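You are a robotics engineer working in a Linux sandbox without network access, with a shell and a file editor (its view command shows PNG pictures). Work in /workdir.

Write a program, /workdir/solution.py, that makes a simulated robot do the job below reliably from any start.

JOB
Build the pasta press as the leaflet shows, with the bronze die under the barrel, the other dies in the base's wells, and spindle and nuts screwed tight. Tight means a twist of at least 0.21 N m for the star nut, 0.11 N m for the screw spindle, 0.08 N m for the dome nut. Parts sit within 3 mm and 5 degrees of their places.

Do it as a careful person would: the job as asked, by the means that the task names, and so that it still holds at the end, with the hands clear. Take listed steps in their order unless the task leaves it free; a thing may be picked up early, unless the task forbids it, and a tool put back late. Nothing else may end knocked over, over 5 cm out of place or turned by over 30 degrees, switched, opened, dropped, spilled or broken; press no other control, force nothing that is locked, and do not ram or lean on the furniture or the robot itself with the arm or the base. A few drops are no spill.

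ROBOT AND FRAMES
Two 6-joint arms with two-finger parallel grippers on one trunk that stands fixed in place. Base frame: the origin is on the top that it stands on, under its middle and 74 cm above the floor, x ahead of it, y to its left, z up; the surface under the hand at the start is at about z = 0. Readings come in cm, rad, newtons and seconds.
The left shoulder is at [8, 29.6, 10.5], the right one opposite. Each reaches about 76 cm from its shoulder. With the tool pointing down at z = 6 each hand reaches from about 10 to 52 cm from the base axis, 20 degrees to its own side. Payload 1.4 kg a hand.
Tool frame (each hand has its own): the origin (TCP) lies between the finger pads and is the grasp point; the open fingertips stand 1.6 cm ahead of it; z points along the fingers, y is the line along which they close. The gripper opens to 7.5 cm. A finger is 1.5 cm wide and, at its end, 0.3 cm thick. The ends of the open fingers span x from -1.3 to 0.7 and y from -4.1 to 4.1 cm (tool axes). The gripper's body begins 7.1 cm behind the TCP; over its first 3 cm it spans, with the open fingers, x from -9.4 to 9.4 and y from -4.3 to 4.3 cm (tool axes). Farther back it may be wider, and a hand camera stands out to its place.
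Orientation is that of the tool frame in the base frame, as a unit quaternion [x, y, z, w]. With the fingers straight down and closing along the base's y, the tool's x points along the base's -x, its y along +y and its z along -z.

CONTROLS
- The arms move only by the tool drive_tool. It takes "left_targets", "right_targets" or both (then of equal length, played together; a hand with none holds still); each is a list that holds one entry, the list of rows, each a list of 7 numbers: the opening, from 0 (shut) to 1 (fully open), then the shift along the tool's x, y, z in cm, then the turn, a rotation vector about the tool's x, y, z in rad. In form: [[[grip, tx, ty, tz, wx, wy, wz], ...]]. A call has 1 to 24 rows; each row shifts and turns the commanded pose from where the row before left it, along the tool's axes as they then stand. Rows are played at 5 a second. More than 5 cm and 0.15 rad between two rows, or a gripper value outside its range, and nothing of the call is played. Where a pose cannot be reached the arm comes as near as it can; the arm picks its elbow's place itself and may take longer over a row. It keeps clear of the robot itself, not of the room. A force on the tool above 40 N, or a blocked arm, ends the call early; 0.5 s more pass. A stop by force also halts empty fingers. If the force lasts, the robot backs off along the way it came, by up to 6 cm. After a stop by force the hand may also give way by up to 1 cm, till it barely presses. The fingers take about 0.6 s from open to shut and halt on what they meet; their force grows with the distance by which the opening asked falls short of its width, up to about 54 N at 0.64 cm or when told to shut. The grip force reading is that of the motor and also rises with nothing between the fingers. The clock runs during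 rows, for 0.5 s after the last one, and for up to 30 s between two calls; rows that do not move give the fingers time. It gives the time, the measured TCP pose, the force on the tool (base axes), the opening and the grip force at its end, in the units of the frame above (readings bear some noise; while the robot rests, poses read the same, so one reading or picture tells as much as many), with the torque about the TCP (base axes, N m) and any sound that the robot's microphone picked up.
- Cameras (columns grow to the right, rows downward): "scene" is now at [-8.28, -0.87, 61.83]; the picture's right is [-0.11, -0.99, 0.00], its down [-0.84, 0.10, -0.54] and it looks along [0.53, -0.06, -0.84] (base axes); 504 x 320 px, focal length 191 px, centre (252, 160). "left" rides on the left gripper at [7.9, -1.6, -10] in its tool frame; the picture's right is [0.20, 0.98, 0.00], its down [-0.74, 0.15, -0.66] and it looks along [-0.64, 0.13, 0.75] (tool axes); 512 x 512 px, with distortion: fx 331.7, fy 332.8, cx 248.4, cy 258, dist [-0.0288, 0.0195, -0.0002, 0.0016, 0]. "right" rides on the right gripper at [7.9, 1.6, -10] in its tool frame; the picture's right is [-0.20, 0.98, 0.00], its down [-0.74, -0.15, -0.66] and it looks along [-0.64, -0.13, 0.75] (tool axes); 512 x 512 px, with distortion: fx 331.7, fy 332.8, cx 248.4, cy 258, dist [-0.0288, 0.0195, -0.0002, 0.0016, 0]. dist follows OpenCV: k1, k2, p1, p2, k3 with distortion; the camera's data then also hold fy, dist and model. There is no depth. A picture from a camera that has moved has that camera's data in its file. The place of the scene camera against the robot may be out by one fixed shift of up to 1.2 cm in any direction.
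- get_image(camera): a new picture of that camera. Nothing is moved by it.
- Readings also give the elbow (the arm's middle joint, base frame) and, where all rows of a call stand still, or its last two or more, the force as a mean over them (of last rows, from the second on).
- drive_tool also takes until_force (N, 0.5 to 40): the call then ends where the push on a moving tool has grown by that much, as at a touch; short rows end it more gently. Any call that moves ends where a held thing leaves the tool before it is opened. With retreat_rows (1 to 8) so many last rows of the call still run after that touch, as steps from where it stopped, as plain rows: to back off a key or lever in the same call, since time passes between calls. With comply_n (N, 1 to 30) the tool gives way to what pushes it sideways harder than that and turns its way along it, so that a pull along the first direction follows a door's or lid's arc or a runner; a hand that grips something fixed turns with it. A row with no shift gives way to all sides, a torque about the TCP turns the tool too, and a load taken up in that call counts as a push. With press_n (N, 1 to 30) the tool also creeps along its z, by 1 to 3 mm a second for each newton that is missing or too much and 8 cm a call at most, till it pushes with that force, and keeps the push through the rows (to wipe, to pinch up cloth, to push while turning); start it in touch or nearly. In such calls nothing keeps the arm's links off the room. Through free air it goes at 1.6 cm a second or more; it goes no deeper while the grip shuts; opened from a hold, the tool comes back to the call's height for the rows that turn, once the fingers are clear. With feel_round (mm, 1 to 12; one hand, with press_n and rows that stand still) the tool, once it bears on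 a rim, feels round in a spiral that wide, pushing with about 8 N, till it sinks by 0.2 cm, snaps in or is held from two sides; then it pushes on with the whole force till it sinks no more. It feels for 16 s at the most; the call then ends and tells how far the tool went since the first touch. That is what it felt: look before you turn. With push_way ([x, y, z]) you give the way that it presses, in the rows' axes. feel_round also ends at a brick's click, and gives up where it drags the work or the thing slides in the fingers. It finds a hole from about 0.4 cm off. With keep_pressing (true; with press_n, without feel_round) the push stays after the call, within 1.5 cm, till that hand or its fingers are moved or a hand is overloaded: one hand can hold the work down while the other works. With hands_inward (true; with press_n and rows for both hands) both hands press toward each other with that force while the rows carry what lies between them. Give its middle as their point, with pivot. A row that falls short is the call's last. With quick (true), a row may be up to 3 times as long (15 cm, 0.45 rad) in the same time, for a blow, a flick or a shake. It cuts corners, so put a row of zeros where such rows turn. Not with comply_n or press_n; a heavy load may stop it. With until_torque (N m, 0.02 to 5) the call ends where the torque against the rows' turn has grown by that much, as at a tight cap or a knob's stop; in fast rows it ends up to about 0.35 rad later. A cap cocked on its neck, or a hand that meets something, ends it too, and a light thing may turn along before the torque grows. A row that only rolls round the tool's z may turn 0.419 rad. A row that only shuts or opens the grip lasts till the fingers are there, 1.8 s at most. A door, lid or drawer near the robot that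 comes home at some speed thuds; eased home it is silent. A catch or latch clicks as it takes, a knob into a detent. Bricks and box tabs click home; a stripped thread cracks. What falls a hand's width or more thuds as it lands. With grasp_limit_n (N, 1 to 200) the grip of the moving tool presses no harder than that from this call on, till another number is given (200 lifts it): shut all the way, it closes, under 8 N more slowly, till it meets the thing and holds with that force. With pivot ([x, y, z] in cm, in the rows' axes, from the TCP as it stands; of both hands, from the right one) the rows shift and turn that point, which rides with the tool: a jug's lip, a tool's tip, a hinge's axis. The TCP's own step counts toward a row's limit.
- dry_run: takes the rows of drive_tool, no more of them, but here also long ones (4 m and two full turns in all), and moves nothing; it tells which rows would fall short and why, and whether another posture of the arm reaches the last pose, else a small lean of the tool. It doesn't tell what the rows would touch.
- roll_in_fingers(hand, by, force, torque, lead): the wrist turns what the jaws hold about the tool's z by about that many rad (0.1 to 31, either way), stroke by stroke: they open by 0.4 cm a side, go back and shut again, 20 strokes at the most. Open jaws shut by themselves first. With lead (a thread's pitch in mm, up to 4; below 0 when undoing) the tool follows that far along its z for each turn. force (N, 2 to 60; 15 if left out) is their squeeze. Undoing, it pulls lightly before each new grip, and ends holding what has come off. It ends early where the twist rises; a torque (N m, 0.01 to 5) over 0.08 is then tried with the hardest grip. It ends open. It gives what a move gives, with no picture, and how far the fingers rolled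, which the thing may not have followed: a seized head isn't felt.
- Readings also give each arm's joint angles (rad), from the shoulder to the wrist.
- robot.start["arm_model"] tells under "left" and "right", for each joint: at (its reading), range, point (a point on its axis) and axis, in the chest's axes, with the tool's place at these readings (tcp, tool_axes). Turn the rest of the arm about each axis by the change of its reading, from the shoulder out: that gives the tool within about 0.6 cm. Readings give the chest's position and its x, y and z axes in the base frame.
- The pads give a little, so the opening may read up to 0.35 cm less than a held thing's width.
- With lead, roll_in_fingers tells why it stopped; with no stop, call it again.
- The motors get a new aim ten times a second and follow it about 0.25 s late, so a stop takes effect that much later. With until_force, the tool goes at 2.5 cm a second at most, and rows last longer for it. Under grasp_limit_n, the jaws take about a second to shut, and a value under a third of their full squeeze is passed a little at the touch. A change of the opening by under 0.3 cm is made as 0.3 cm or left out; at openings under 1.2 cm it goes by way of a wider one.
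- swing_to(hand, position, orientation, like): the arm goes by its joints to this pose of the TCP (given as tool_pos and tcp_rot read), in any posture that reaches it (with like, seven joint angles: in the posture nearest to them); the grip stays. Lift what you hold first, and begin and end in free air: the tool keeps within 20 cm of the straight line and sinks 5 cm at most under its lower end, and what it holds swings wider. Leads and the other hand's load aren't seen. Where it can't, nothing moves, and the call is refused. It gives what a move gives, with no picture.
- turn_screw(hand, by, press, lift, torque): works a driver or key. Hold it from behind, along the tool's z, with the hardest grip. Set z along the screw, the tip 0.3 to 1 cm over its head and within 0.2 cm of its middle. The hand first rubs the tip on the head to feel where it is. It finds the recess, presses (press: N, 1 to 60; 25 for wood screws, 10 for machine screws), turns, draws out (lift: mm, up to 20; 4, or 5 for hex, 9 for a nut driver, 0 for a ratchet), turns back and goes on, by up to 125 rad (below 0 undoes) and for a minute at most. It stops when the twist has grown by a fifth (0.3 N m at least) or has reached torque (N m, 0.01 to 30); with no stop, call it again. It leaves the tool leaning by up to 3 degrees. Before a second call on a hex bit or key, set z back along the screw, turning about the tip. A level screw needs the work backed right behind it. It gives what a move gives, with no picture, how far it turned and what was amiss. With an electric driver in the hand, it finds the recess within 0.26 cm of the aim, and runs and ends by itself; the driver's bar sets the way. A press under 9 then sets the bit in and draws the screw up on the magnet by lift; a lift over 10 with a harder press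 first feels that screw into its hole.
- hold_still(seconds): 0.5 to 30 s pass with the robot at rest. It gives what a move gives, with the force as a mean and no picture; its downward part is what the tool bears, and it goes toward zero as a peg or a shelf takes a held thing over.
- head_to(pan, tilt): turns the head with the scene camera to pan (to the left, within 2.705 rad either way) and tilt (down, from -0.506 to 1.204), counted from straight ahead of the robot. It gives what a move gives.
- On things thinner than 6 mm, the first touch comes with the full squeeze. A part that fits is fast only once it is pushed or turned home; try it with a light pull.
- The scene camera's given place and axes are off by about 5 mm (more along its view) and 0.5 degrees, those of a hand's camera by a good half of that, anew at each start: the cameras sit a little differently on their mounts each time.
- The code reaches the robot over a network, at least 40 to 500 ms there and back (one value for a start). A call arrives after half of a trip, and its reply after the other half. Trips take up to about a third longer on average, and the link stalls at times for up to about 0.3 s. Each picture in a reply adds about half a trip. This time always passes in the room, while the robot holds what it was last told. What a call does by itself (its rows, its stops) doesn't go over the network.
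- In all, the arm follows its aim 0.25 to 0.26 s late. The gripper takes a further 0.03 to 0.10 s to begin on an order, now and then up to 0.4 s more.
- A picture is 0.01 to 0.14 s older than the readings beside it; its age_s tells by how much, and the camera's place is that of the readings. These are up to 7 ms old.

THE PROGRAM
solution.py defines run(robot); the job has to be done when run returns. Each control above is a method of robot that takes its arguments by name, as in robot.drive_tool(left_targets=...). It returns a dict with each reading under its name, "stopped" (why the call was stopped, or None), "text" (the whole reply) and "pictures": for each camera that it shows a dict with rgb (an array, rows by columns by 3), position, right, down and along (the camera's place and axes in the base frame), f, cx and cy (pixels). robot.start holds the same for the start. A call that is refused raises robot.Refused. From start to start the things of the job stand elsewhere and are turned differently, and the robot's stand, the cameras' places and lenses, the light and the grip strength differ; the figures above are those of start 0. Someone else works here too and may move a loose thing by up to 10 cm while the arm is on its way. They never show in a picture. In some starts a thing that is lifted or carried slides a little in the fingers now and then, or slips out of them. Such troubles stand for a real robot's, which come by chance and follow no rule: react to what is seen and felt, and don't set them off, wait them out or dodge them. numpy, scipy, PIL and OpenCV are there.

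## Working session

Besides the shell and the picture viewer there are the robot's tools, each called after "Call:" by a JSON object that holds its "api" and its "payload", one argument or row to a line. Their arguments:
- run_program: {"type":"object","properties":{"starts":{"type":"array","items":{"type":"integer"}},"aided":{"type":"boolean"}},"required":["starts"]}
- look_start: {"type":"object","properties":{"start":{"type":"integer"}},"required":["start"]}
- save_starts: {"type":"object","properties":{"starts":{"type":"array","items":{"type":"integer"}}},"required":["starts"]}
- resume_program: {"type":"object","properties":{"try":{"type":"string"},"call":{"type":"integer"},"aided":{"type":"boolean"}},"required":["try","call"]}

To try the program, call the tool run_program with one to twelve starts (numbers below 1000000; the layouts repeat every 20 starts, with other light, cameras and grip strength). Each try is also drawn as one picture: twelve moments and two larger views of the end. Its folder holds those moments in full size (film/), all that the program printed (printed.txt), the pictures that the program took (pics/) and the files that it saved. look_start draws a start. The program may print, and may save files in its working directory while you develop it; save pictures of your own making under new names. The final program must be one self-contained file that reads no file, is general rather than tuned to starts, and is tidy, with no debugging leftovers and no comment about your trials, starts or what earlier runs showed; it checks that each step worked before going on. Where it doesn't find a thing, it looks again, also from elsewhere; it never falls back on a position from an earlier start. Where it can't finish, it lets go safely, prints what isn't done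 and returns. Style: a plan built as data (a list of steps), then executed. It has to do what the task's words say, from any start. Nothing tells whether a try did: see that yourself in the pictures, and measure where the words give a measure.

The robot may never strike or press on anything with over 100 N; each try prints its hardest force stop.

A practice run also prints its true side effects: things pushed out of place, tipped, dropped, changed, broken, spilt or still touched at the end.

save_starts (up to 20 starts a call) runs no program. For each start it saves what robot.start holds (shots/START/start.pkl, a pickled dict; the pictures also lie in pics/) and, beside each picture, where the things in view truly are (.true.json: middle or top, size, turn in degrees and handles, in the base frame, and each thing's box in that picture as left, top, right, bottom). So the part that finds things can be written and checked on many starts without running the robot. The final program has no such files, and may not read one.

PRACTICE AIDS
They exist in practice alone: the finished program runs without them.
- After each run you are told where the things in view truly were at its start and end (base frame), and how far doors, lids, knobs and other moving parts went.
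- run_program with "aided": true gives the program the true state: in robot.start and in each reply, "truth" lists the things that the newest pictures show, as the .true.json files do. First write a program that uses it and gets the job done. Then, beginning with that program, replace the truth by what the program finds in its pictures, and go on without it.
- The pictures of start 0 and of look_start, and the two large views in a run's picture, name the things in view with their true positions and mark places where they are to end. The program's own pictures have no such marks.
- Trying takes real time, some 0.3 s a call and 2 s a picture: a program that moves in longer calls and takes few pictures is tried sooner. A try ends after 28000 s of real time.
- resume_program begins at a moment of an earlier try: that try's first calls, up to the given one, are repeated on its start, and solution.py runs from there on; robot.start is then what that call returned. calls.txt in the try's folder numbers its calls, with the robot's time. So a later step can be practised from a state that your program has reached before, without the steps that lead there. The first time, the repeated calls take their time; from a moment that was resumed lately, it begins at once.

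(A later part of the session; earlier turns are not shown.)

```bash
cd /workdir && cat src/50_arm.py src/60_world.py
```

```text
# ---------------------------------------------------------------- an arm

SIDES = {'left': -1, 'right': 1}
JOINT_LOW = np.array([-2.583, -1.536, 0.4, -1.536, 0.035, -2.059])
JOINT_HIGH = np.array([3.019, 2.059, 3.054, 1.536, 3.107, 2.059])
UPPER_ARM, FOREARM, WRIST, HAND = 26.4, np.array([24.5, 0, 6]), 7.4, np.array([4.4, 0, 16.63])
FULL_WIDTH = 7.5
LENS = np.array([7.88, 1.63, -10.0])  # the place of the right hand's camera; the left hand mirrors it

LAG = np.array([6.8, 7.7, 5.0, 10.2, 11.0, 10.9]) * 1e-3    # by which friction holds a joint behind its command
LOAD_LAG = np.array([0, 0.57, 0.36, 0.87, 1.8, 0]) * 1e-3   # the same, for each cm of the hand's lever on the joint
DROOP = np.array([0, 0.12, 0.15, -0.15, 0.7, 0]) * 1e-3     # by which a joint yields, for each cm of that lever
BACKLASH = np.array([2.8, 0.8, 0.3, 0.2, 1.5, 0.8]) * 1e-3  # by which a link trails its motor
TRAIL = np.array([0, 0, 0, 1, 1, 1]) * 0.42                 # by how many rows the wrist is later than the arm
SAG = np.array([0, 5, 6, 2, 0, 0]) * 1e-3
OFFSET_SPREAD = np.array([12, 10, 10, 25, 30, 25]) * 1e-3
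DRIFT_SPREAD = np.full(6, 4e-3)                       # the part of the offsets that changes with posture


def cut_block(near, far):
    return np.array([[[[x, y, z] for x in (front, back)] for y in (0, thick)] for z, front, back, thick in (near, far)])


# Cuts through a finger: z along the tool, x of its front and back, and its thickness.
FINGER_CUTS = ((1.55, 0.68, -0.7, 0.3), (-1.5, 0.85, -2.8, 0.65), (-4.4, 0.87, -4.9, 1.9),
               (-5.8, 0.9, -9.0, 2.6), (-7.1, 0.9, -9.4, 2.6))
FINGER_BLOCKS = [cut_block(a, b) for a, b in zip(FINGER_CUTS, FINGER_CUTS[1:])]
RAIL_BLOCK = cut_block((-5.9, 0.9, -9.2, 8.6), (-9.3, 0.5, -9.2, 8.6)) - [0, 4.3, 0]
FINGER_PLANES = [np.unique(ConvexHull(b.reshape(-1, 3)).equations.round(6), axis=0) for b in FINGER_BLOCKS]
RAIL_PLANES = np.unique(ConvexHull(RAIL_BLOCK.reshape(-1, 3)).equations.round(6), axis=0)
FINGER_POINTS = np.concatenate([lattice(b, step) for b, step in zip(FINGER_BLOCKS, (0.8, 1.2, 1.5, 1.5))])
HULL_POINTS = np.vstack([lattice(cut_block(FINGER_CUTS[0], FINGER_CUTS[3]), 1.2), lattice(FINGER_BLOCKS[3], 1.5)])
RAIL_POINTS = lattice(RAIL_BLOCK, 1.3)
# The right hand's motor, camera stalk and camera, as balls (x, y, z, radius); the left hand mirrors it.
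HAND_BALLS = np.array([[-4.4, 0, z, 3.0] for z in (-10, -12, -14, -16.5)] + [[-8.5, 0, -11, 1.8]]
                      + [[x, 0.12 * (x + 4.4), -11.5, 0.9] for x in np.arange(-1, 8, 1.2)] + [[8.7, 1.7, -10.9, 1.8]])
# Balls that hold the open fingers and their rail, to keep the two hands apart.
COARSE_BALLS = np.array([[x, y, -6.5, 3.6] for x in (-1.8, -6.5) for y in (-3.4, 3.4)]
                        + [[x, s * 4.2, z, r] for s in BOTH for x, z, r in ((-1.5, -2.5, 2.4), (-0.3, 0.3, 1.5))])
# Balls along the links: weights of the shoulder, elbow, wrist, heel and the heel's axis, then the radius.
LINK_BALLS = np.array([[1 - t, t, 0, 0, 0, 4.0] for t in np.linspace(0, 1, 8)]
                      + [[0, 1 - t, t, 0, 0, 4.2] for t in np.linspace(0, 1, 9)]
                      + [[0, 0, 0.5, 0.5, 0, 3.6], [0, 0, 0, 1, 0, 3.6], [0, 0, 0, 1, 5, 3.4], [0, 0, 0, 1, 7, 3.4]])
ALLOWANCE = 0.04  # for the arm's errors, per cm from the grasp point
# The edges of the open fingers that the hand's own camera sees, for the near and the far finger.
FINGER_EDGES = {1: ((0.28, 0.67, 2.1), (-0.76, -2.58, -4.16)), -1: ((0.29, 0.6, 2.03), (-0.56, -2.86, -5.21))}


def chain(side, q):
    """The tool's pose, and a point on and the direction of each joint's axis."""
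    turn = rz(side * q[0])
    foot = np.array([6, -30 * side, 10.5])
    shoulder = foot + 2 * turn[:, 0]
    elbow = shoulder + UPPER_ARM * (turn @ ry(q[1]))[:, 2]
    wrist = elbow + turn @ ry(q[1] + q[2] - np.pi / 2) @ FOREARM
    link = turn @ ry(q[1] + q[2] + q[3] - np.pi)
    heel = wrist - WRIST * link[:, 2]
    R = link @ rx(-side * (q[4] - np.pi / 2)) @ rz(-side * q[5]) @ DOWN
    axes = np.array([[0, 0, side], turn[:, 1], turn[:, 1], turn[:, 1], -side * link[:, 0], side * R[:, 2]])
    return pose(R, heel + R @ HAND), np.array([foot, shoulder, elbow, wrist, heel, heel]), axes


def joints_for(side, T):
    """The joint angles that give a tool pose, or None if it lies too far away."""
    x, y, z = T[:3, 3] - T[:3, :3] @ HAND - [6, -30 * side, 10.5]
    turn = np.arctan2(y, x)
    M = rz(-turn) @ T[:3, :3] @ DOWN
    pitch = np.arctan2(M[0, 2], M[2, 2])
    r, z = np.hypot(x, y) - 2 + WRIST * np.sin(pitch), z + WRIST * np.cos(pitch)
    forearm = norm(FOREARM)
    cosine = (r * r + z * z - UPPER_ARM ** 2 - forearm ** 2) / (2 * UPPER_ARM * forearm)
    if abs(cosine) > 1:
        return None
    bend = np.arccos(cosine)
    shoulder = np.arctan2(r, z) - np.arctan2(forearm * np.sin(bend), UPPER_ARM + forearm * cosine)
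    elbow = bend + np.arctan2(FOREARM[2], FOREARM[0])
    return np.array([side * turn, shoulder, elbow, pitch + np.pi - shoulder - elbow,
                     side * np.arcsin(np.clip(M[1, 2], -1, 1)) + np.pi / 2, -side * np.arctan2(M[1, 0], M[1, 1])])


def friction(side, q):
    """How far each joint stays behind a moving command, and how far weight pulls it off."""
    T, points, axes = chain(side, q)
    levers = (np.cross(apply(T, [-4.4, 0, -11]) - points, [0, 0, -1]) * axes).sum(1)
    levers[1] = (levers[1] + UPPER_ARM * np.sin(q[1])) / 2
    return LAG + LOAD_LAG * np.abs(levers), DROOP * levers


def outreach(q):
    """How far the hand's heel is from coming over the first joint, where a pose no longer tells the posture."""
    return (UPPER_ARM * np.sin(q[1]) + ry(q[1] + q[2] - np.pi / 2)[0] @ FOREARM + WRIST * np.sin(q[1] + q[2] + q[3])) - 1.5


def leeway(q):
    """How far the joints are from their limits."""
    return -1.0 if q is None else min((q - JOINT_LOW).min(), (JOINT_HIGH - q).min(), outreach(q) / 15)


def sweep(change):
    """About how far a change of the joints moves the arm's fastest point."""
    return norm(change * [55, 55, 45, 32, 26, 14])


def carry(T, balls):
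    return np.column_stack([apply(T, balls[:, :3]), balls[:, 3]])


def between(a, b):
    """The least distance between two sets of balls."""
    return (cdist(a[:, :3], b[:, :3]) - a[:, 3:] - b[:, 3]).min()


def jaws(finger, width):
    """The points of a finger, for both fingers at an opening, and those of their rail."""
    return [(finger + [0, width / 2, 0]) * [1, s, 1] for s in BOTH] + [RAIL_POINTS]


def guard_room(side, q, width, other_q, heading=0.0):
    """How far a hand's command is from where the robot stops it, at the mast or at the root of the nearer arm."""
    x, y, _ = chain(side, q)[0][:3, 3]
    whole, camera = slice(None), slice(-1, None)
    guards = [(np.eye(4), solid, whole) for solid in MAST if np.hypot(x, y) < 23]
    if np.hypot(x - 6, abs(y) - 30) < 30:
        near, root = (side, q) if side * y < 0 else (-side, other_q)
        foot = shift(6, -30 * near)
        shoulder = foot @ upright(yaw=near * root[0])
        guards += zip((foot, shoulder, shoulder @ pose(ry(root[1]), (2, 0, 10.5))), GUARDS, [whole] * 3)
        guards.append((foot, SOLE, camera))
    if not guards:
        return 4.0
    lag, droop = friction(side, q)
    balls = np.vstack([np.insert(np.vstack(jaws(HULL_POINTS, width)), 3, 0, 1), HAND_BALLS * [1, side, 1, 1]])
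    balls = carry(chain(side, q + heading * lag - droop)[0], balls)
    return min((distance(solid, apply(inv(frame), balls[part, :3])) - balls[part, 3]).min() - 0.4
               for frame, solid, part in guards)


class Body(namedtuple('Body', 'links coarse fine')):
    def gaps(self, obstacles):
        """The room from the table and from each obstacle, up to 4 cm."""
        links = obstacles.gaps(self.links[4:]).min(1)
        hand = obstacles.gaps(self.coarse).min(1)
        close = hand < 3
        hand[close] = obstacles.gaps(self.fine, close).min(1)
        table = min((balls[:, 2] - balls[:, 3]).min() for balls in (self.links[4:], self.fine))
        return np.append(table, np.minimum(links, hand)).clip(max=4)

    def apart(self, other):
        return between(np.vstack(self[:2]), np.vstack(other[:2]))

    @property
    def elbow_room(self):
        """The room between the hand and its own upper arm."""
        return between(self.links[:7], np.vstack([self.links[len(LINK_BALLS):], self.coarse])) + 1


def behind(planes, points, eye, grow):
    """Which points a convex block hides from an eye."""
    depth = -(points @ planes[:, :3].T + planes[:, 3] - grow)
    rate = (eye - points) @ planes[:, :3].T + 1e-12
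    enter = np.where(rate < 0, depth / rate, 0).max(1)
    return np.maximum(enter, 0) < np.where(rate > 0, depth / rate, 1).min(1)


class Arm:
    """An arm: its state as read, its true pose as believed, and its moves."""

    def __init__(self, robot, belief, name):
        self.robot, self.belief, self.name, self.side = robot, belief, name, SIDES[name]
        self.foot = shift(6, -30 * self.side, 10.5)
        self.mount = Frame(belief, None, self.foot @ pose(ry(-0.01), (0, 0, -0.25)), [0.5, 0.3, 0.25, 0.006, 0.008, 0.003])
        self.offsets, self.drift = Offsets(belief, OFFSET_SPREAD), Offsets(belief, DRIFT_SPREAD)
        self.command = self.reading = self.read_pose(robot.start)
        self.q = joints_for(self.side, self.command)
        self.goal = self.q.copy()
        self.heading = np.zeros(6)  # -1 to 1: the way that each joint moved last
        self.trim = np.zeros(6)     # added to the commands
        self.adrift, self.partner = False, None
        self.width, self.grip, self.load = robot.start[name + '_grip_width'], 1.0, None
        self.force = self.torque = np.zeros(3)
        self.rest = joints_for(self.side, aim((22, -42 * self.side, 26), -30 * self.side, 40))
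        self.calibrations, self.pairs, self.lens = 0, [], None
        self.note_camera(robot.start['pictures'][name])
        self.camera = Frame(belief, self, self.lens, [0.3, 0.3, 0.3, 0.005, 0.005, 0.005])

    # The model.

    def read_pose(self, reply):
        return pose(Rotation.from_quat(reply[self.name + '_tcp_rot']).as_matrix(), reply[self.name + '_tool_pos'])

    def note_pose(self, T):
        q = joints_for(self.side, T)
        keep = np.exp(-norm(q - self.q) / 0.8)
        self.drift.values = keep * self.drift.values
        self.belief.loosen(self.drift.slot, DRIFT_SPREAD * np.sqrt(1 - keep ** 2), keep)
        self.q = q

    def note(self, reply):
        self.reading = self.read_pose(reply)
        self.note_pose(self.reading)
        self.width = reply[self.name + '_grip_width']
        self.force, self.torque = reply[self.name + '_force'], reply[self.name + '_wrist_torque']

    def note_camera(self, picture):
        """Takes the tool's pose from a picture of this hand, less what all pictures differ from the readings by."""
        self.pairs.append((self.reading, camera_pose(picture)))
        turn = Rotation.from_matrix([(inv(tool) @ camera)[:3, :3] for tool, camera in self.pairs]).mean()
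        self.lens = pose(turn.as_matrix(), LENS * [1, self.side, 1])
        bias = np.median([(tool @ self.lens - camera)[:3, 3] for tool, camera in self.pairs], 0)
        self.note_pose(shift(*bias) @ camera_pose(picture) @ inv(self.lens))

    @property
    def error(self):
        return self.offsets.values + self.drift.values + SAG - BACKLASH * self.heading

    def chain(self, q):
        T, points, axes = chain(self.side, q + self.error)
        move = self.mount.relative @ inv(self.foot)
        return move @ T, apply(move, points), axes @ move[:3, :3].T

    @property
    def pose(self):
        return self.chain(self.q)[0]

    def jacobian(self, point):
        _, points, axes = self.chain(self.q)
        J = self.mount.jacobian(point)
        J[:, self.offsets.slot] = J[:, self.drift.slot] = np.hstack([np.cross(axes, point - points), axes]).T
        return J

    def solve(self, T):
        """The joint readings at which the tool truly has this pose, or None."""
        q = joints_for(self.side, self.foot @ inv(self.mount.relative) @ T)
        q = None if q is None else q - self.error
        return q if leeway(q) > 0.02 else None

    def reach(self, T):
        q = self.solve(T)
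        if q is None:
            raise Trouble(f'the {self.name} arm cannot reach that far')
        return q

    def finger_edges(self):
        lines = []
        for near, (thickness, back) in FINGER_EDGES.items():
            def at(x, y, z):
                return x, (y + self.width / 2) * near * self.side, z
            outer = [at(x, y, z) for x, y, z in zip((0.65, 0.85, 0.85), thickness, (1.46, -1.48, -4.9))]
            inner = [at(0.65, 0, 1.46)] + [at(x, 0, z) for x, z in zip(back, (1.46, -1.48, -4.9))]
            path = outer[::-1] + inner
            lines += [Solid('line', *p, *q) for p, q in zip(path, path[1:])]
        return lines

    def link_balls(self, q):
        """The tool's pose, and balls for the upper arm, the forearm, the wrist and the hand's motor and camera."""
        T, points, axes = self.chain(q)
        links = LINK_BALLS[:, :5] @ np.vstack([points[1:5], -self.side * axes[4]])
        return T, np.vstack([np.column_stack([links, LINK_BALLS[:, 5]]), carry(T, HAND_BALLS * [1, self.side, 1, 1])])

    def body(self, q, width, loaded=True):
        """Balls round the arm and its load, and fine ones for the fingers and the load alone."""
        T, links = self.link_balls(q)
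        coarse, fine = [COARSE_BALLS], jaws(FINGER_POINTS, width)
        if self.load and loaded:
            fine.append(apply(self.load.relative, self.load.kind.skin))
            coarse.append(np.insert(fine[-1][::3], 3, 1.0, 1))
        fine = np.vstack(fine)
        links[:, 3] += np.minimum(ALLOWANCE * norm(links[:, :3] - T[:3, 3]), 1.0)
        return Body(links, carry(T, np.vstack(coarse)), carry(T, np.column_stack([fine, ALLOWANCE * norm(fine)])))

    def hides(self, points, eye, q=None, width=None, grow=0.08):
        """Which points the arm hides from an eye."""
        T, balls = self.link_balls(self.q if q is None else q)
        local, seen_from = apply(inv(T), points), apply(inv(T), eye)
        hidden = behind(RAIL_PLANES, local, seen_from, 2 * grow)
        half = [0, (self.width if width is None else width) / 2, 0]
        for s in BOTH:
            for planes in FINGER_PLANES:
                hidden |= behind(planes, local * [1, s, 1] - half, seen_from * [1, s, 1] - half, grow)
        if norm(seen_from - self.lens[:3, 3]) < 3:
            balls = balls[:len(LINK_BALLS) - 7]
        way, to_balls = points - eye, balls[:, :3] - eye
        part = np.clip(way @ to_balls.T / (way ** 2).sum(1)[:, None], 0, 1)
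        return hidden | (norm(part[..., None] * way[:, None] - to_balls) < balls[:, 3]).any(1)

    # The moves.

    def lead(self, q):
        """The command that brings the joints to these readings."""
        lag, droop = friction(self.side, q)
        return q + self.heading * lag - droop + self.trim
< truncated lines 294-558 >
... any(fit.count > 80 and fit.share < ASKEW for fit in fits)
        if askew or suspect and count >= 20 and share < CLEAR:
            best, needed = self.belief.save(), max(share + 0.1, MOVED)
            for order in permutations(views):
                self.belief.restore(before)
                thing.loosen(self.slack(thing))
                for arm in self.arms:
                    self.belief.loosen(arm.drift.slot, askew * DRIFT_SPREAD)
                wide = self.observe(order, thing)
                log('   slack', thing.name, share, count, *pooled(wide), pooled(wide)[0] > needed)  # DEBUG
                if pooled(wide)[0] > needed and pooled(wide)[1] > max(0.7 * count, 30):
                    best, needed, fits = self.belief.save(), pooled(wide)[0], wide
            self.belief.restore(best)
            for view in views:
                view.pose = view.camera.pose
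        least = 12 if views[0].camera is self.head else 20
        return max((fit.share for fit in fits if fit.count >= least), default=None)

    def study(self, views, things, suspect=None):
        """Examines things, the biggest first and the suspect last; tells the shares by thing."""
        things = sorted(things, key=lambda thing: (thing is suspect, thing.name == 'leaflet', -thing.kind.radius))
        return {thing: self.examine(views, thing, thing is suspect) for thing in things}

    # Finding.

    def free_cells(self):
        return self.obstacles(fixed=STAND).gaps(np.insert(CELLS + [0, 0, 0.5], 3, 0, 1)).min(0) > 0.3

    def vacant(self, place):
        """Whether no known thing stands at a place, or has its bore there."""
        return (self.obstacles(fixed=MAST).gaps(np.array([[*place, 0.5, 1.2]])).min() > 0
                and all(norm(thing.pose[:2, 3] - place) > 2.5 for thing in self.things))

    def open_cells(self, view):
        """Which cells of the table a view shows, with no known thing on them."""
        shown = self.free_cells() & view.covers(view.project(CELLS))
        shown[shown] = ~self.cover(view.eye, [])(CELLS[shown] + [0, 0, 0.7])
        return shown

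    def seen_cells(self, view):
        """Those of them on which a small thing would show as a whole."""
        known = (self.open_cells(view) | ~self.free_cells()).reshape(GRID.shape[:2])
        return cv2.erode(known.astype(np.uint8), None).ravel() > 0

    def forget(self, thing):
        """Gives a thing up for lost. From afar, it is not believed to be at the same place again."""
        log('forget', thing.name)  # DEBUG
        thing.lost = True
        if thing.name not in BULKY:
            self.mirages.append((thing.name, thing.pose[:2, 3]))

    def review(self, view):
        """Checks all things against a view, and searches it for the missing ones."""
        afar = view.camera is self.head
        for thing, share in self.study([view], self.things).items():
            checked = thing.parent is None and thing.name != 'leaflet' and (afar or thing.name not in BULKY)
            if checked and share is not None and share < (SEEN if afar else GONE):
                self.forget(thing)
        for thing in self.missing:
            if thing.parent and not afar and (self.examine([view], thing, suspect=True) or 0) > FOUND:
                thing.lost = False
        for size in sorted({thing.kind.size for thing in self.missing}, reverse=True):
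            self.find(view, [thing for thing in self.missing if thing.kind.size == size], FOUND_AFAR if afar else FOUND)
        self.enclose()

    def find(self, view, things, least):
        """Searches the open table for things that might be taken for each other."""
        cells = CELLS[self.open_cells(view)]
        kinds = {thing.name: thing for thing in things if len(cells) > 8}
        options = [option for thing in kinds.values() for option in self.options(view, thing, cells)]
        for merit, name, T in sorted(options, key=lambda option: -option[0]):
            log('      option', name, merit, T[:2, 3], yaw_of(T))  # DEBUG
            thing = next((thing for thing in things if thing.name == name and thing.lost), None)
            mirage = view.camera is self.head and any(seen == name and norm(T[:2, 3] - place) < 1.5
                                                      for seen, place in self.mirages)
            if thing and merit > least and not mirage and self.vacant(T[:2, 3]):
                log('found', name, merit, T[:2, 3], yaw_of(T))  # DEBUG
                thing.put(None, T, standing(thing.kind, 1.0))
                thing.lost = False
                self.observe([view], thing)

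    def options(self, view, thing, cells):
        """Merit, name and pose for some places where a view may show a thing, with all that it bears."""
        kind, shape, hidden = thing.kind, self.pile(thing)[1], self.cover(view.eye, [])
        step = CELL / (4 if kind.radius < 6 else 2 if kind.radius < 20 else 1)
        spread = np.eye(6)[:, [0, 1, 5]] * [step, step, step / kind.radius * (kind.fold > 0)]
        for T, cost in islice(sightings(view, kind, shape, cells, step), 5):
            fit = Match(view, shape, T, spread, T[:3, 3], hidden).best()
            if fit.count >= 12:
                T = nudge(T, spread @ fit.z, T[:3, 3])
                core = apply(T, kind.core)
                unseen = hidden(core) | ~view.covers(view.project(core)) & (thing.name != 'leaflet')
                yield fit.share - cost - 0.5 * unseen.mean(), thing.name, T

    def enclose(self):
        """Widens the fence ahead of the robot, which keeps the arms near the things and so off the room's walls."""
        for arm in self.arms:
            self.bounds = np.maximum(self.bounds, (arm.body(arm.rest, FULL_WIDTH).links[:, :3] @ AHEAD.T).max(0) + 8)
        for thing in self.loose:
            self.bounds = np.maximum(self.bounds, (apply(thing.pose, thing.kind.skin) @ AHEAD.T).max(0) + 12)

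    def cover(self, eye, spared, arms=None):
        """A test of which points the arms, and all things but the spared ones, hide from an eye."""
        blocks = [(inv(thing.pose), thing.kind, thing.middle) for thing in self.things if thing not in spared]

        def hidden(points):
            result = np.any([hides(s, points, eye) for s in STAND], 0)
            for arm in self.arms if arms is None else arms:
                result |= arm.hides(points, eye)
            ways = points - eye
            for to_local, kind, middle in blocks:
                part = np.clip(ways @ (middle - eye) / (ways ** 2).sum(1), 0, 1)
                close = norm(eye + part[:, None] * ways - middle) < np.hypot(kind.radius, kind.height / 2)
                if close.any():
                    local, seen_from = apply(to_local, points[close]), apply(to_local, eye)
                    result[close] |= np.any([hides(s, local, seen_from) for s in kind.shape if s.form != 'mark'], 0)
            return result
        return hidden

    # Keeping clear.

    def obstacles(self, spared=(), fixed=STAND + FEET):
        """The robot's fixed parts, the fence, and all things that are neither held nor spared."""
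        placed = [(thing.pose, thing.kind.shape) for thing in self.things
                  if thing not in spared and thing.parent not in self.arms] + [(np.eye(4), fixed)]
        placed += [(upright(yaw=np.arctan2(y, x)), [box(20, 200, 0, 200, x=bound + 20)])
                   for (x, y, _), bound in zip(AHEAD, self.bounds) if bound]
        return Obstacles([(T, s) for T, shape in placed for s in shape if s.form != 'mark'])

    def apart(self, arm, q, other_q):
        """The room between the two arms."""
        return arm.body(q, FULL_WIDTH).apart(arm.partner.body(other_q, FULL_WIDTH))

    def room_for(self, arm, width):
        """A measure of the room that an arm has, by its joint readings, with its fingers this wide."""
        obstacles, other_q = self.obstacles(), arm.partner.q
        other = arm.partner.body(other_q, FULL_WIDTH)

        def room(q):
            body = arm.body(q, width)
            return min(body.gaps(obstacles).min(), body.apart(other), body.elbow_room, outreach(q),
                       guard_room(arm.side, q, width, other_q))
        return room

    def back_off(self, arm):
        """Takes a hand out of close quarters."""
        arm.trim = np.zeros(6)
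        arm.follow(arm.paced(self.exit(arm, arm.goal, self.room_for(arm, arm.width)), lambda q: 1.2))
        if arm.adrift:
            arm.realign()

    def travel(self, arm, goal, width=None):
        """Moves an arm to joint readings by a free way, the slower the less room there is.

        Once the hand is out in the open, its fingers go to width.
        """
        if arm.adrift:
            self.back_off(arm)
        tight, room = self.room_for(arm, arm.width), self.room_for(arm, width or arm.width)
        way_out, way_in = self.exit(arm, arm.goal, tight), self.exit(arm, goal, room)
        if room(way_out[-1]) < ROOMY - 0.3:
            way_out += self.exit(arm, way_out[-1], room)
        waypoints = self.route(arm, way_out[-1], way_in[-1], room)
        arm.trim = np.zeros(6)
        path = arm.paced(way_out[1:] + waypoints + way_in[-2::-1], lambda q: np.clip(0.6 + 1.5 * tight(q), 0.8, 5.5))
        out = np.argmin(sweep(path - way_out[-1]))
        arm.follow(path, [arm.grip] * out + [width / FULL_WIDTH if width else arm.grip] * (len(path) - out))
        log('   travel', arm.name, twist(inv(arm.chain(goal)[0]) @ arm.pose), arm.astray)  # DEBUG
        if arm.astray:
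            arm.realign()

    def exit(self, arm, q, room):
        """The best straight way from joint readings, upward or backward, to where there is room."""
        T, first, best = arm.chain(q)[0], room(q), (-np.inf, [q])
        for up, back, lean in ((1, 0, 0), (0, 1, 0), (0.6, 0.6, 0), (1, 0, 0.03), (-0.3, 1.1, 0), (0.3, 0.8, -0.03)):
            way, gaps = [q], [first]
            while gaps[-1] < ROOMY and len(way) < 16 and gaps[-1] > min(first, 0.6) - 0.25:
                size = len(way)
                step = arm.solve(shift(z=up * size) @ T @ pose(ry(lean * size), (0, 0, -back * size)))
                if step is None:
                    break
                way.append(step)
                gaps.append(room(step))
            merit = 3 * min(gaps) + min(gaps[-1], ROOMY) - 0.06 * len(way)
            best = max(best, (merit, way), key=lambda option: option[0])
        return best[1]

    def route(self, arm, start, goal, room):
        """The waypoints after start, from a roadmap whose edges are checked as they are needed."""
        margin = min(ROOMY - 0.3, room(start) - 0.15, room(goal) - 0.15)

        def free(a, b):
            length, done = sweep(b - a), 0.0
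            while done < length:
                spare = room(a + (b - a) * done / length) - margin
                if spare < 0:
                    return False
                done += max(spare, 1.0)
            return True

        if margin > -0.3 and free(start, goal):
            return [goal]
        nodes, checked = [start, goal], {}
        for _ in range(5 if margin > -0.3 else 0):
            nodes += [q for q in self.samples(arm, start, goal) if q is not None and room(q) > margin + 0.5]
            lengths = sweep(np.array(nodes)[:, None] - nodes) + 6
            for (i, j), is_free in checked.items():
                lengths[i, j] = lengths[j, i] = lengths[i, j] * is_free
            for _ in range(60):
                before, path = dijkstra(lengths, indices=1, return_predecessors=True)[1], [0]
                while before[path[-1]] >= 0:
                    path.append(before[path[-1]])
                if path[-1] != 1:
                    break
                for i, j in zip(path, path[1:]):
                    if (i, j) not in checked:
                        checked[i, j] = free(nodes[i], nodes[j])
                    if not checked[i, j]:
                        lengths[i, j] = lengths[j, i] = 0
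                        break
                else:
                    return [nodes[i] for i in path[1:]]
        raise Blocked(f'no free way for the {arm.name} arm')

    def samples(self, arm, start, goal):
        """Joint readings above and behind both ends of a way, and round about between them."""
        for q in (start, goal):
            T = arm.chain(q)[0]
            for size in (4, 8, 13, 20):
                up, back = self.random.uniform(0, size, 2)
                yield arm.solve(shift(z=up) @ T @ pose(ry(self.random.uniform(0, 0.035 * size)), (0, 0, -back)))
                near = q + self.random.normal([0, -1, 0, -1, 0, 0], 1) * 0.015 * size
                yield near if leeway(near) > 0.05 else None
        for _ in range(14):
            q = self.random.dirichlet([1, 1, 0.6]) @ np.array([start, goal, arm.rest])
            q += self.random.normal([0, -0.2, 0, -0.15, 0, 0], 0.22)
            yield q if leeway(q) > 0.05 else None

    # Choosing where to look from.

    def viewpoints(self, arm, point, ranges):
        """Joint readings and camera places that put a point in the free part of a hand's picture."""
        lens, (x, y, _) = arm.camera.relative, point - arm.foot[:3, 3]
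        for azimuth, tilt, roll, range_ in self.random.uniform([-120, -15, -1.25, ranges[0]], [120, 70, 1.25, ranges[1]],
                                                               (2500, 4)):
            R = aim(ORIGIN, np.degrees(np.arctan2(y, x)) + azimuth, tilt)[:3, :3] @ rz(roll ** 3)
            eye = point - range_ * R @ lens[:3, :3] @ RAY
            q = arm.solve(pose(R, eye - R @ lens[:3, 3]))
            if leeway(q) > 0.08 and eye[2] > point[2]:
                yield q, eye

    def vantage(self, arm, points, ranges, merit, spared=(), busy=(), blocked=None):
        """The joint readings from which a hand sees points best, by merit(eye).

        It keeps clear of the other arm at all readings in busy; blocked(eye) tells what that arm will hide.
        """
        options = [(merit(eye) * np.exp(-sweep(q - arm.goal) / 600), q, eye)
                   for q, eye in self.viewpoints(arm, points.mean(0), ranges)]
        obstacles, best, best_q, other_q = self.obstacles(), 0.0, None, arm.partner.q
        others = [arm.partner.body(q, FULL_WIDTH) for q in busy]
        for worth, q, eye in sorted(options, key=lambda option: -option[0]):
            if worth <= best:
                break
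            body = arm.body(q, FULL_WIDTH)
            if min(body.elbow_room, guard_room(arm.side, q, FULL_WIDTH, other_q), *body.gaps(obstacles),
                   *(body.apart(other) for other in others)) > 2:
                hidden = self.cover(eye, spared, [])(points) | arm.hides(points, eye, q)
                worth *= 1 - (hidden | (blocked(eye) if blocked else False)).mean()
                if worth > best:
                    best, best_q = worth, q
        if best_q is None:
            raise Blocked(f'no place for the {arm.name} hand to look from')
        return best_q
```

```bash
cd /workdir && sed -n 290,414p src/50_arm.py; cat src/70_planner.py
```

```text
    def lead(self, q):
        """The command that brings the joints to these readings."""
        lag, droop = friction(self.side, q)
        return q + self.heading * lag - droop + self.trim

    def row(self, T):
        """The row that takes the command to a pose, rounded as the robot plays it."""
        step = twist(inv(self.command) @ T)
        step = np.append(step[:3].round(2), step[3:].round(4))
        self.command = self.command @ pose(Rotation.from_rotvec(step[3:]).as_matrix(), step[:3])
        return [float(self.grip)] + step.tolist()

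    def follow(self, path, grips=None, **options):
        """Moves through joint readings, about one a row, each command leading by what friction and haste hold back."""
        rows, at = [], joints_for(self.side, self.command)
        speeds = np.gradient([self.goal, *path], axis=0)[1:] * options.get('quick', False)
        speeds[-1] = 0
        for q, speed, self.grip in zip(path, speeds, grips or [self.grip] * len(path)):
            self.heading = np.clip(self.heading + (q - self.goal) / 0.001, -1, 1)
            self.goal = q
            lead = np.clip(self.lead(q) + TRAIL * speed, JOINT_LOW + 0.002, JOINT_HIGH - 0.002)
            step = twist(inv(self.command) @ chain(self.side, lead)[0])
            count = max(norm(step[:3]) / 4.6, norm(step[3:]) / (0.43 if options.get('quick') else 0.14))
            rows += [self.row(chain(self.side, part)[0]) for part in np.linspace(at, lead, int(count) + 2)[1:]]
            at = lead
        for first in range(0, len(rows), 24):
            reply = self.robot.drive_tool(**{self.name + '_targets': [rows[first:first + 24]]}, **options)
            self.note(reply)
            if reply['stopped'] or any('out of reach' in key for key in reply):
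                self.halt(reply)
                self.partner.halt(reply)
                raise Halted(f"the {self.name} arm {reply['stopped'] or 'fell short'}")

    def halt(self, reply):
        """Notes that a stop of either arm has set the command to about where the tool is."""
        self.note(reply)
        self.command, self.goal = self.reading, self.q.copy()
        self.heading, self.trim, self.adrift = np.zeros(6), np.zeros(6), True

    @property
    def astray(self):
        """Whether the joints are farther from their command than friction explains."""
        lag, droop = friction(self.side, self.q)
        return np.any(np.abs(self.lead(self.goal) + droop - self.q) > 1.3 * lag + 0.008)

    def confirm(self):
        """Makes sure that nothing has held the hand back from its goal."""
        if norm((self.pose - self.chain(self.goal)[0])[:3, 3]) > 0.9:
            self.adrift = True
            raise Trouble(f'something is in the way of the {self.name} hand')

    def realign(self):
        """Sets the command anew, which a stop has left known only roughly."""
        T = chain(self.side, self.lead(self.goal))[0]
        position, orientation = T[:3, 3].round(2), Rotation.from_matrix(T[:3, :3]).as_quat().round(4)
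        with suppress(self.robot.Refused):  # it is tried again before the next way
            self.note(self.robot.swing_to(hand=self.name, position=position.tolist(), orientation=orientation.tolist(),
                                          like=np.insert(self.goal, 2, 0).tolist()))
            self.command, self.adrift = pose(Rotation.from_quat(orientation).as_matrix(), position), False

    def set_width(self, width):
        self.follow([self.goal] * 2, [width / FULL_WIDTH] * 2)

    def paced(self, waypoints, pace=lambda q: 2.0):
        """Readings along straight lines in joint space, at most pace(q) apart, easing into ends and corners."""
        corners = [self.goal]
        for q in waypoints:
            corners += list(np.linspace(corners[-1], q, int(sweep(q - corners[-1]) / 1.5) + 2)[1:])
        corners = np.array(corners)[np.append(True, sweep(np.diff(corners, axis=0)) > 1e-6)]
        if len(corners) < 3:
            return corners[-1:]
        steps = sweep(np.diff(corners, axis=0))
        bends = sweep(np.diff(np.diff(corners, axis=0) / steps[:, None], axis=0))
        speeds = [0.4] + [min(pace(q), 1.5 / (bend + 0.1)) for q, bend in zip(corners[1:], bends)] + [0.4]
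        marks = np.append(0, np.cumsum(steps))
        speeds = np.sqrt((np.square(speeds) + 2.0 * np.abs(marks[:, None] - marks)).min(1))
        times = np.append(0, np.cumsum(2 * steps / (speeds[1:] + speeds[:-1])))
        rows = np.linspace(0, times[-1], int(times[-1]) + 2)[1:]
        return np.column_stack([np.interp(rows, times, joint) for joint in corners.T])

    def line(self, step, *poses):
        """Joint readings, step cm apart, along straight lines from the goal through some poses of the tool."""
        path = []
        for start, end in zip((self.chain(self.goal)[0], *poses), poses):
            move = twist(inv(start) @ end)
            count = int(max(norm(move[:3]), 20 * norm(move[3:])) / step) + 1
            path += [self.reach(start @ pose(Rotation.from_rotvec(move[3:] * t).as_matrix(), move[:3] * t))
                     for t in np.linspace(0, 1, count + 1)[1:]]
        return path + path[-1:]

    def slide(self, T, step=1.0):
        """Moves the tool along a straight line."""
        self.follow(self.line(step, T))

    def lift(self, height, step):
        self.slide(shift(z=height) @ self.chain(self.goal)[0], step)

    def approach(self, T, tolerance):
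        """Comes to a pose with every joint moving as it must to go on downward.

        Friction then holds each joint back alike each time, so that what is missed can be trimmed away.
        """
        q, onward = self.reach(T), self.reach(shift(z=-0.5) @ T)
        heading = np.where(onward >= q, 1.0, -1.0)
        back = (onward - q) * 0.6 + 0.9 * heading * friction(self.side, q)[0]
        q = q + BACKLASH * (heading - self.heading)
        for gain in (0.75, 0.5, 0.4):
            self.follow([q - back * share for share in (1, 1, 1, 0.7, 0.45, 0.25, 0.1, 0, 0)])
            self.trim = self.trim + gain * (q - self.q)
            miss = self.pose[:3, 3] - T[:3, 3]
            log('   approach', 10 * miss)  # DEBUG
            if norm(miss / tolerance) < 1:
                break

    def wiggle(self, radius):
        """Circles round the goal, out to a radius and back."""
        T = self.chain(self.goal)[0]
        sizes = radius * np.sin(np.linspace(0.3, np.pi, 22))
        self.follow([self.reach(shift(*size * way) @ T) for size, way in zip(sizes, np.tile(ring(7), (4, 1)))])

    def rise(self):
        """Lifts the hand straight out of whatever stands round it, leaning it as the height demands."""
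        T, _, axes = chain(self.side, self.goal)
        self.follow(self.paced([joints_for(self.side, nudge(T, np.append([0, 0, lift], -lean * axes[1]), T[:3, 3]))
                                for lift, lean in ((3, 0.09), (9, 0.45), (12, 0.62))]))


# ---------------------------------------------------------------- choosing grasps

# hold is the tool's pose in the thing's frame; turn is the thing's turn at the place where it goes,
# and swing is how far it can be screwed in from there.
Grasp = namedtuple('Grasp', 'cost arm tilt width hold turn swing')
# spot is the pose on the table by way of which the thing has to go, if any.
Plan = namedtuple('Plan', 'cost thing grasp spot')
# A stroke turns a thing clockwise, by size, from the turn start.
Stroke = namedtuple('Stroke', 'arm hold opening start size')
TURNING = (1.7, 1.3, 0.9)  # the room beside a thing for each finger, as the hand swings back round it
RUN_UP, OVERRUN = 0.06, 0.04  # by which a hand may swing past the start and the end of a stroke
AWKWARD = 3.5  # the cost of a grasp above which a way round is sought
TURNS = np.radians(np.arange(0, 360, 10))
TABLE_TILTS = (30, 40, 47, 20, 10, 0, -10, -20, -30, -40)  # for a thing that only moves about the table


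def hold_for(kind, tilt, grip):
    height = kind.tips + 0.65 * np.cos(np.radians(tilt)) + 0.68 * np.sin(np.radians(abs(tilt)))
    return aim((grip.x, grip.y, height), grip.azimuth, tilt) @ inv(PAD)


def end_turns(kind):
    """The turns with which a kind of thing may be put at a place."""
    return (0, np.pi) if kind.fold == 2 else TURNS


def lift_for(thing):
    """How far above its grasp a hand first comes to a thing."""
    return 2.0 if thing.root.name == 'base' else max(5.0, thing.kind.height - thing.kind.tips + 1.5)


def opening(grip, room):
    return min(FULL_WIDTH, grip.width + 2 * room)


class Planner:
    """Finds the arm and the grasp by which a thing gets from where it is to a place."""

    def __init__(self, world):
        self.world = world
        self.chosen, self.failed = [], []  # each grasp as its thing, arm and tilt
        self.shyness = 0.0                 # of the arms' roots; it grows with each failure

    def blame(self):
        """Makes the grasp that was chosen last, and its arm, less welcome for that thing."""
        self.failed += self.chosen

    def strain(self, arm, tool, heights, width, obstacles, limit=np.inf):
        """How awkward a tool pose is at these heights above it; infinite if it cannot be had."""
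        readings = [arm.solve(shift(z=height) @ tool) for height in heights]
        least = min(leeway(q) for q in readings)
        if least < 0.06:
            return np.inf
        cost = np.exp(-least / 0.1) + 0.25 * (readings[0][4] - np.pi / 2) ** 2 + 0.05 * readings[0][5] ** 2
        crowding = 0.0
        for q in readings:
            if cost + crowding >= limit:
                return np.inf
            body = arm.body(q, width, loaded=False)
            gaps = body.gaps(obstacles)
            if gaps.min() < 0.03 or body.elbow_room < -1.0:
                return np.inf
            guard = guard_room(arm.side, q, width, arm.partner.rest, np.sign(readings[0] - readings[-1]))
            if guard < -0.3:
                return np.inf
            folded = AWKWARD - body.elbow_room if body.elbow_room < 0.5 else 0.0
            crowding = max(crowding, 1.2 * np.exp(-gaps[1:] / 0.45).sum() + 3 * np.exp((self.shyness - guard) / 0.45) + folded)
        return cost + crowding

    def best_turn(self, arm, place, hold, turns, heights, width, obstacles):
        """The least strain of a hold over some turns of a place about its own axis, and that turn."""
        best = (np.inf, 0.0)
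        for turn in turns:
            tool = place @ upright(yaw=turn) @ hold
            best = min(best, (self.strain(arm, tool, heights, width, obstacles, best[0]), turn))
        return best

    def swing(self, arm, place, hold, heights, width, obstacles):
        """The widest range of turns through which a hold can screw a thing: its start and its size."""
        turns = np.radians(np.arange(0, 360, 6))
        free = [self.strain(arm, place @ upright(yaw=turn) @ hold, heights, width, obstacles, 2.4) < 2.4
                for turn in turns]
        runs = [(np.roll(free, -k - 1)[::-1].tolist() + [False]).index(False) for k in range(len(turns))]
        return turns[np.argmax(runs)] - RUN_UP, (max(runs) - 1) * turns[1] - RUN_UP - OVERRUN

    def stroke(self, thing, place, heights, at_hand):
        """The best way to screw a thing that stands on its thread, if need be with the arm that is not at hand."""
        kind, obstacles, strokes = thing.kind, self.world.obstacles([thing]), []
        for arm in self.world.arms:
            for tilt in (40, 50, 60, 30, 70):
                hold = hold_for(kind, tilt, kind.grips[0])
                for width in (opening(kind.grips[0], room) for room in TURNING):
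                    strokes.append(Stroke(arm, hold, width, *self.swing(arm, place, hold, heights, width, obstacles)))
        best = max(strokes, key=lambda way: min(way.size, 2.1) + 0.25 * (way.arm is at_hand) + 0.12 * way.opening)
        if best.size < 0.3:
            raise Trouble(f'no hand can turn the {thing.name}')
        return best

    def direct(self, thing, source, place, heights, screwed=False):
        """The best grasp that takes a thing at source and lowers it to place from these heights, or None."""
        kind, obstacles = thing.kind, self.world.obstacles([thing])
        turns = TURNS[::len(TURNS) // kind.fold] if kind.fold else TURNS
        best, size = Grasp(np.inf, *[None] * 6), 0.0
        tilts, grips = (TABLE_TILTS, kind.grips + kind.spare) if place[2, 3] < 0.5 else (kind.tilts, kind.grips)
        off_table = shift(z=max(0.15 - kind.tips - source[2, 3], 0))
        for rank, tilt in enumerate(tilts):
            for arm in self.world.arms:
                for grip in grips:
                    hold = off_table @ hold_for(kind, tilt, grip)
                    cost = 0.12 * rank + grip.cost
                    cost += sum(0.3 + 0.3 * (failed[2] == tilt) for failed in self.failed if failed[:2] == (thing, arm))
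                    if cost < best.cost:
                        strain, taken = self.best_turn(arm, source, hold, turns, (0, lift_for(thing)),
                                                       opening(grip, 0.8), obstacles)
                        cost += strain
                    if cost >= best.cost:
                        continue
                    if screwed:
                        put, size = self.swing(arm, place, hold, heights, opening(grip, 0.4), obstacles)
                        cost += 1.5 / size if size > 0.6 else np.inf
                    else:
                        strain, put = self.best_turn(arm, place, hold, end_turns(kind), heights,
                                                     opening(grip, 0.4), obstacles)
                        cost += strain
                    if cost < best.cost:
                        best = Grasp(cost, arm, tilt, grip.width, upright(yaw=taken) @ hold, put - taken, size)
        return best if best.arm else None

    def free_spots(self, thing):
        """Poses on the table, round about the press, at which a thing has room; the best first."""
        base, obstacles, kind = self.world.the('base').pose, self.world.obstacles([thing]), thing.kind
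        yaws = TURNS[:18:3] if kind.fold == 2 else [0.0]
        outline = np.vstack([kind.skin[kind.skin[:, 2] < 1], ORIGIN]) + [0, 0, 0.5]
        spots = [upright(*apply(base, (x, y, 0))[:2], yaw=yaw)
                 for x in range(-24, 13, 4) for y in range(-42, 43, 4) for yaw in yaws]
        room = np.array([obstacles.gaps(np.insert(apply(spot, outline), 3, 0, 1)).min() for spot in spots])
        worth = np.minimum(room, 7) - 0.3 * norm(np.array(spots)[:, :2, 3] - [24, 0])
        return [spots[k] for k in np.argsort(-worth) if room[k] > 1.5][:20 * len(yaws)]

    def staged(self, thing, place, heights, screwed):
        """A plan that puts a thing down where another grasp can take it on to place."""
        best, spots = Plan(np.inf, thing, None, None), self.free_spots(thing)
        for rank, spot in enumerate(spots):
            second = self.direct(thing, spot, place, heights, screwed)
            first = second and second.cost < best.cost and self.direct(thing, thing.pose, spot, (0, 5))
            if first and first.cost + second.cost < best.cost:
                best = Plan(first.cost + second.cost, thing, first, spot)
            if best.cost < 2.5 + 7 * rank / len(spots):
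                break
        return best

    def choose(self, step, things, place):
        """The best plan that brings one of these things to the place of a step."""
        if not things:
            raise Trouble(f'the {step.part} is missing')
        self.shyness = 0.4 * sum(failed[0] in things for failed in self.failed)
        grasps = [self.direct(thing, thing.pose, place, step.heights, step.pitch > 0) for thing in things]
        plans = [Plan(grasp.cost if grasp else np.inf, thing, grasp, None) for thing, grasp in zip(things, grasps)]
        if min(plan.cost for plan in plans) > AWKWARD:
            plans += [self.staged(thing, place, step.heights, step.pitch > 0) for thing in things
                      if thing.kind.stands and thing.root.name != 'base']
        best = min(plans, key=lambda plan: plan.cost + (plan.spot is not None))
        if not best.grasp:
            raise Trouble(f'no hand can bring the {step.part} to its place')
        self.chosen = [(best.thing, best.grasp.arm, best.grasp.tilt)]
        return best

    def spot_for(self, grasp):
        """A pose on the table to which a hand can bring what it holds."""
        arm, thing, obstacles = grasp.arm, grasp.arm.load, self.world.obstacles()
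        for spot in self.free_spots(thing):
            strain, turn = self.best_turn(arm, spot, inv(thing.relative), end_turns(thing.kind), (0.6, 3),
                                          opening(grasp, 0.4), obstacles)
            if strain < 2.4:
                return spot @ upright(yaw=turn)
        raise Trouble(f'no place to put the {thing.name} down')
```

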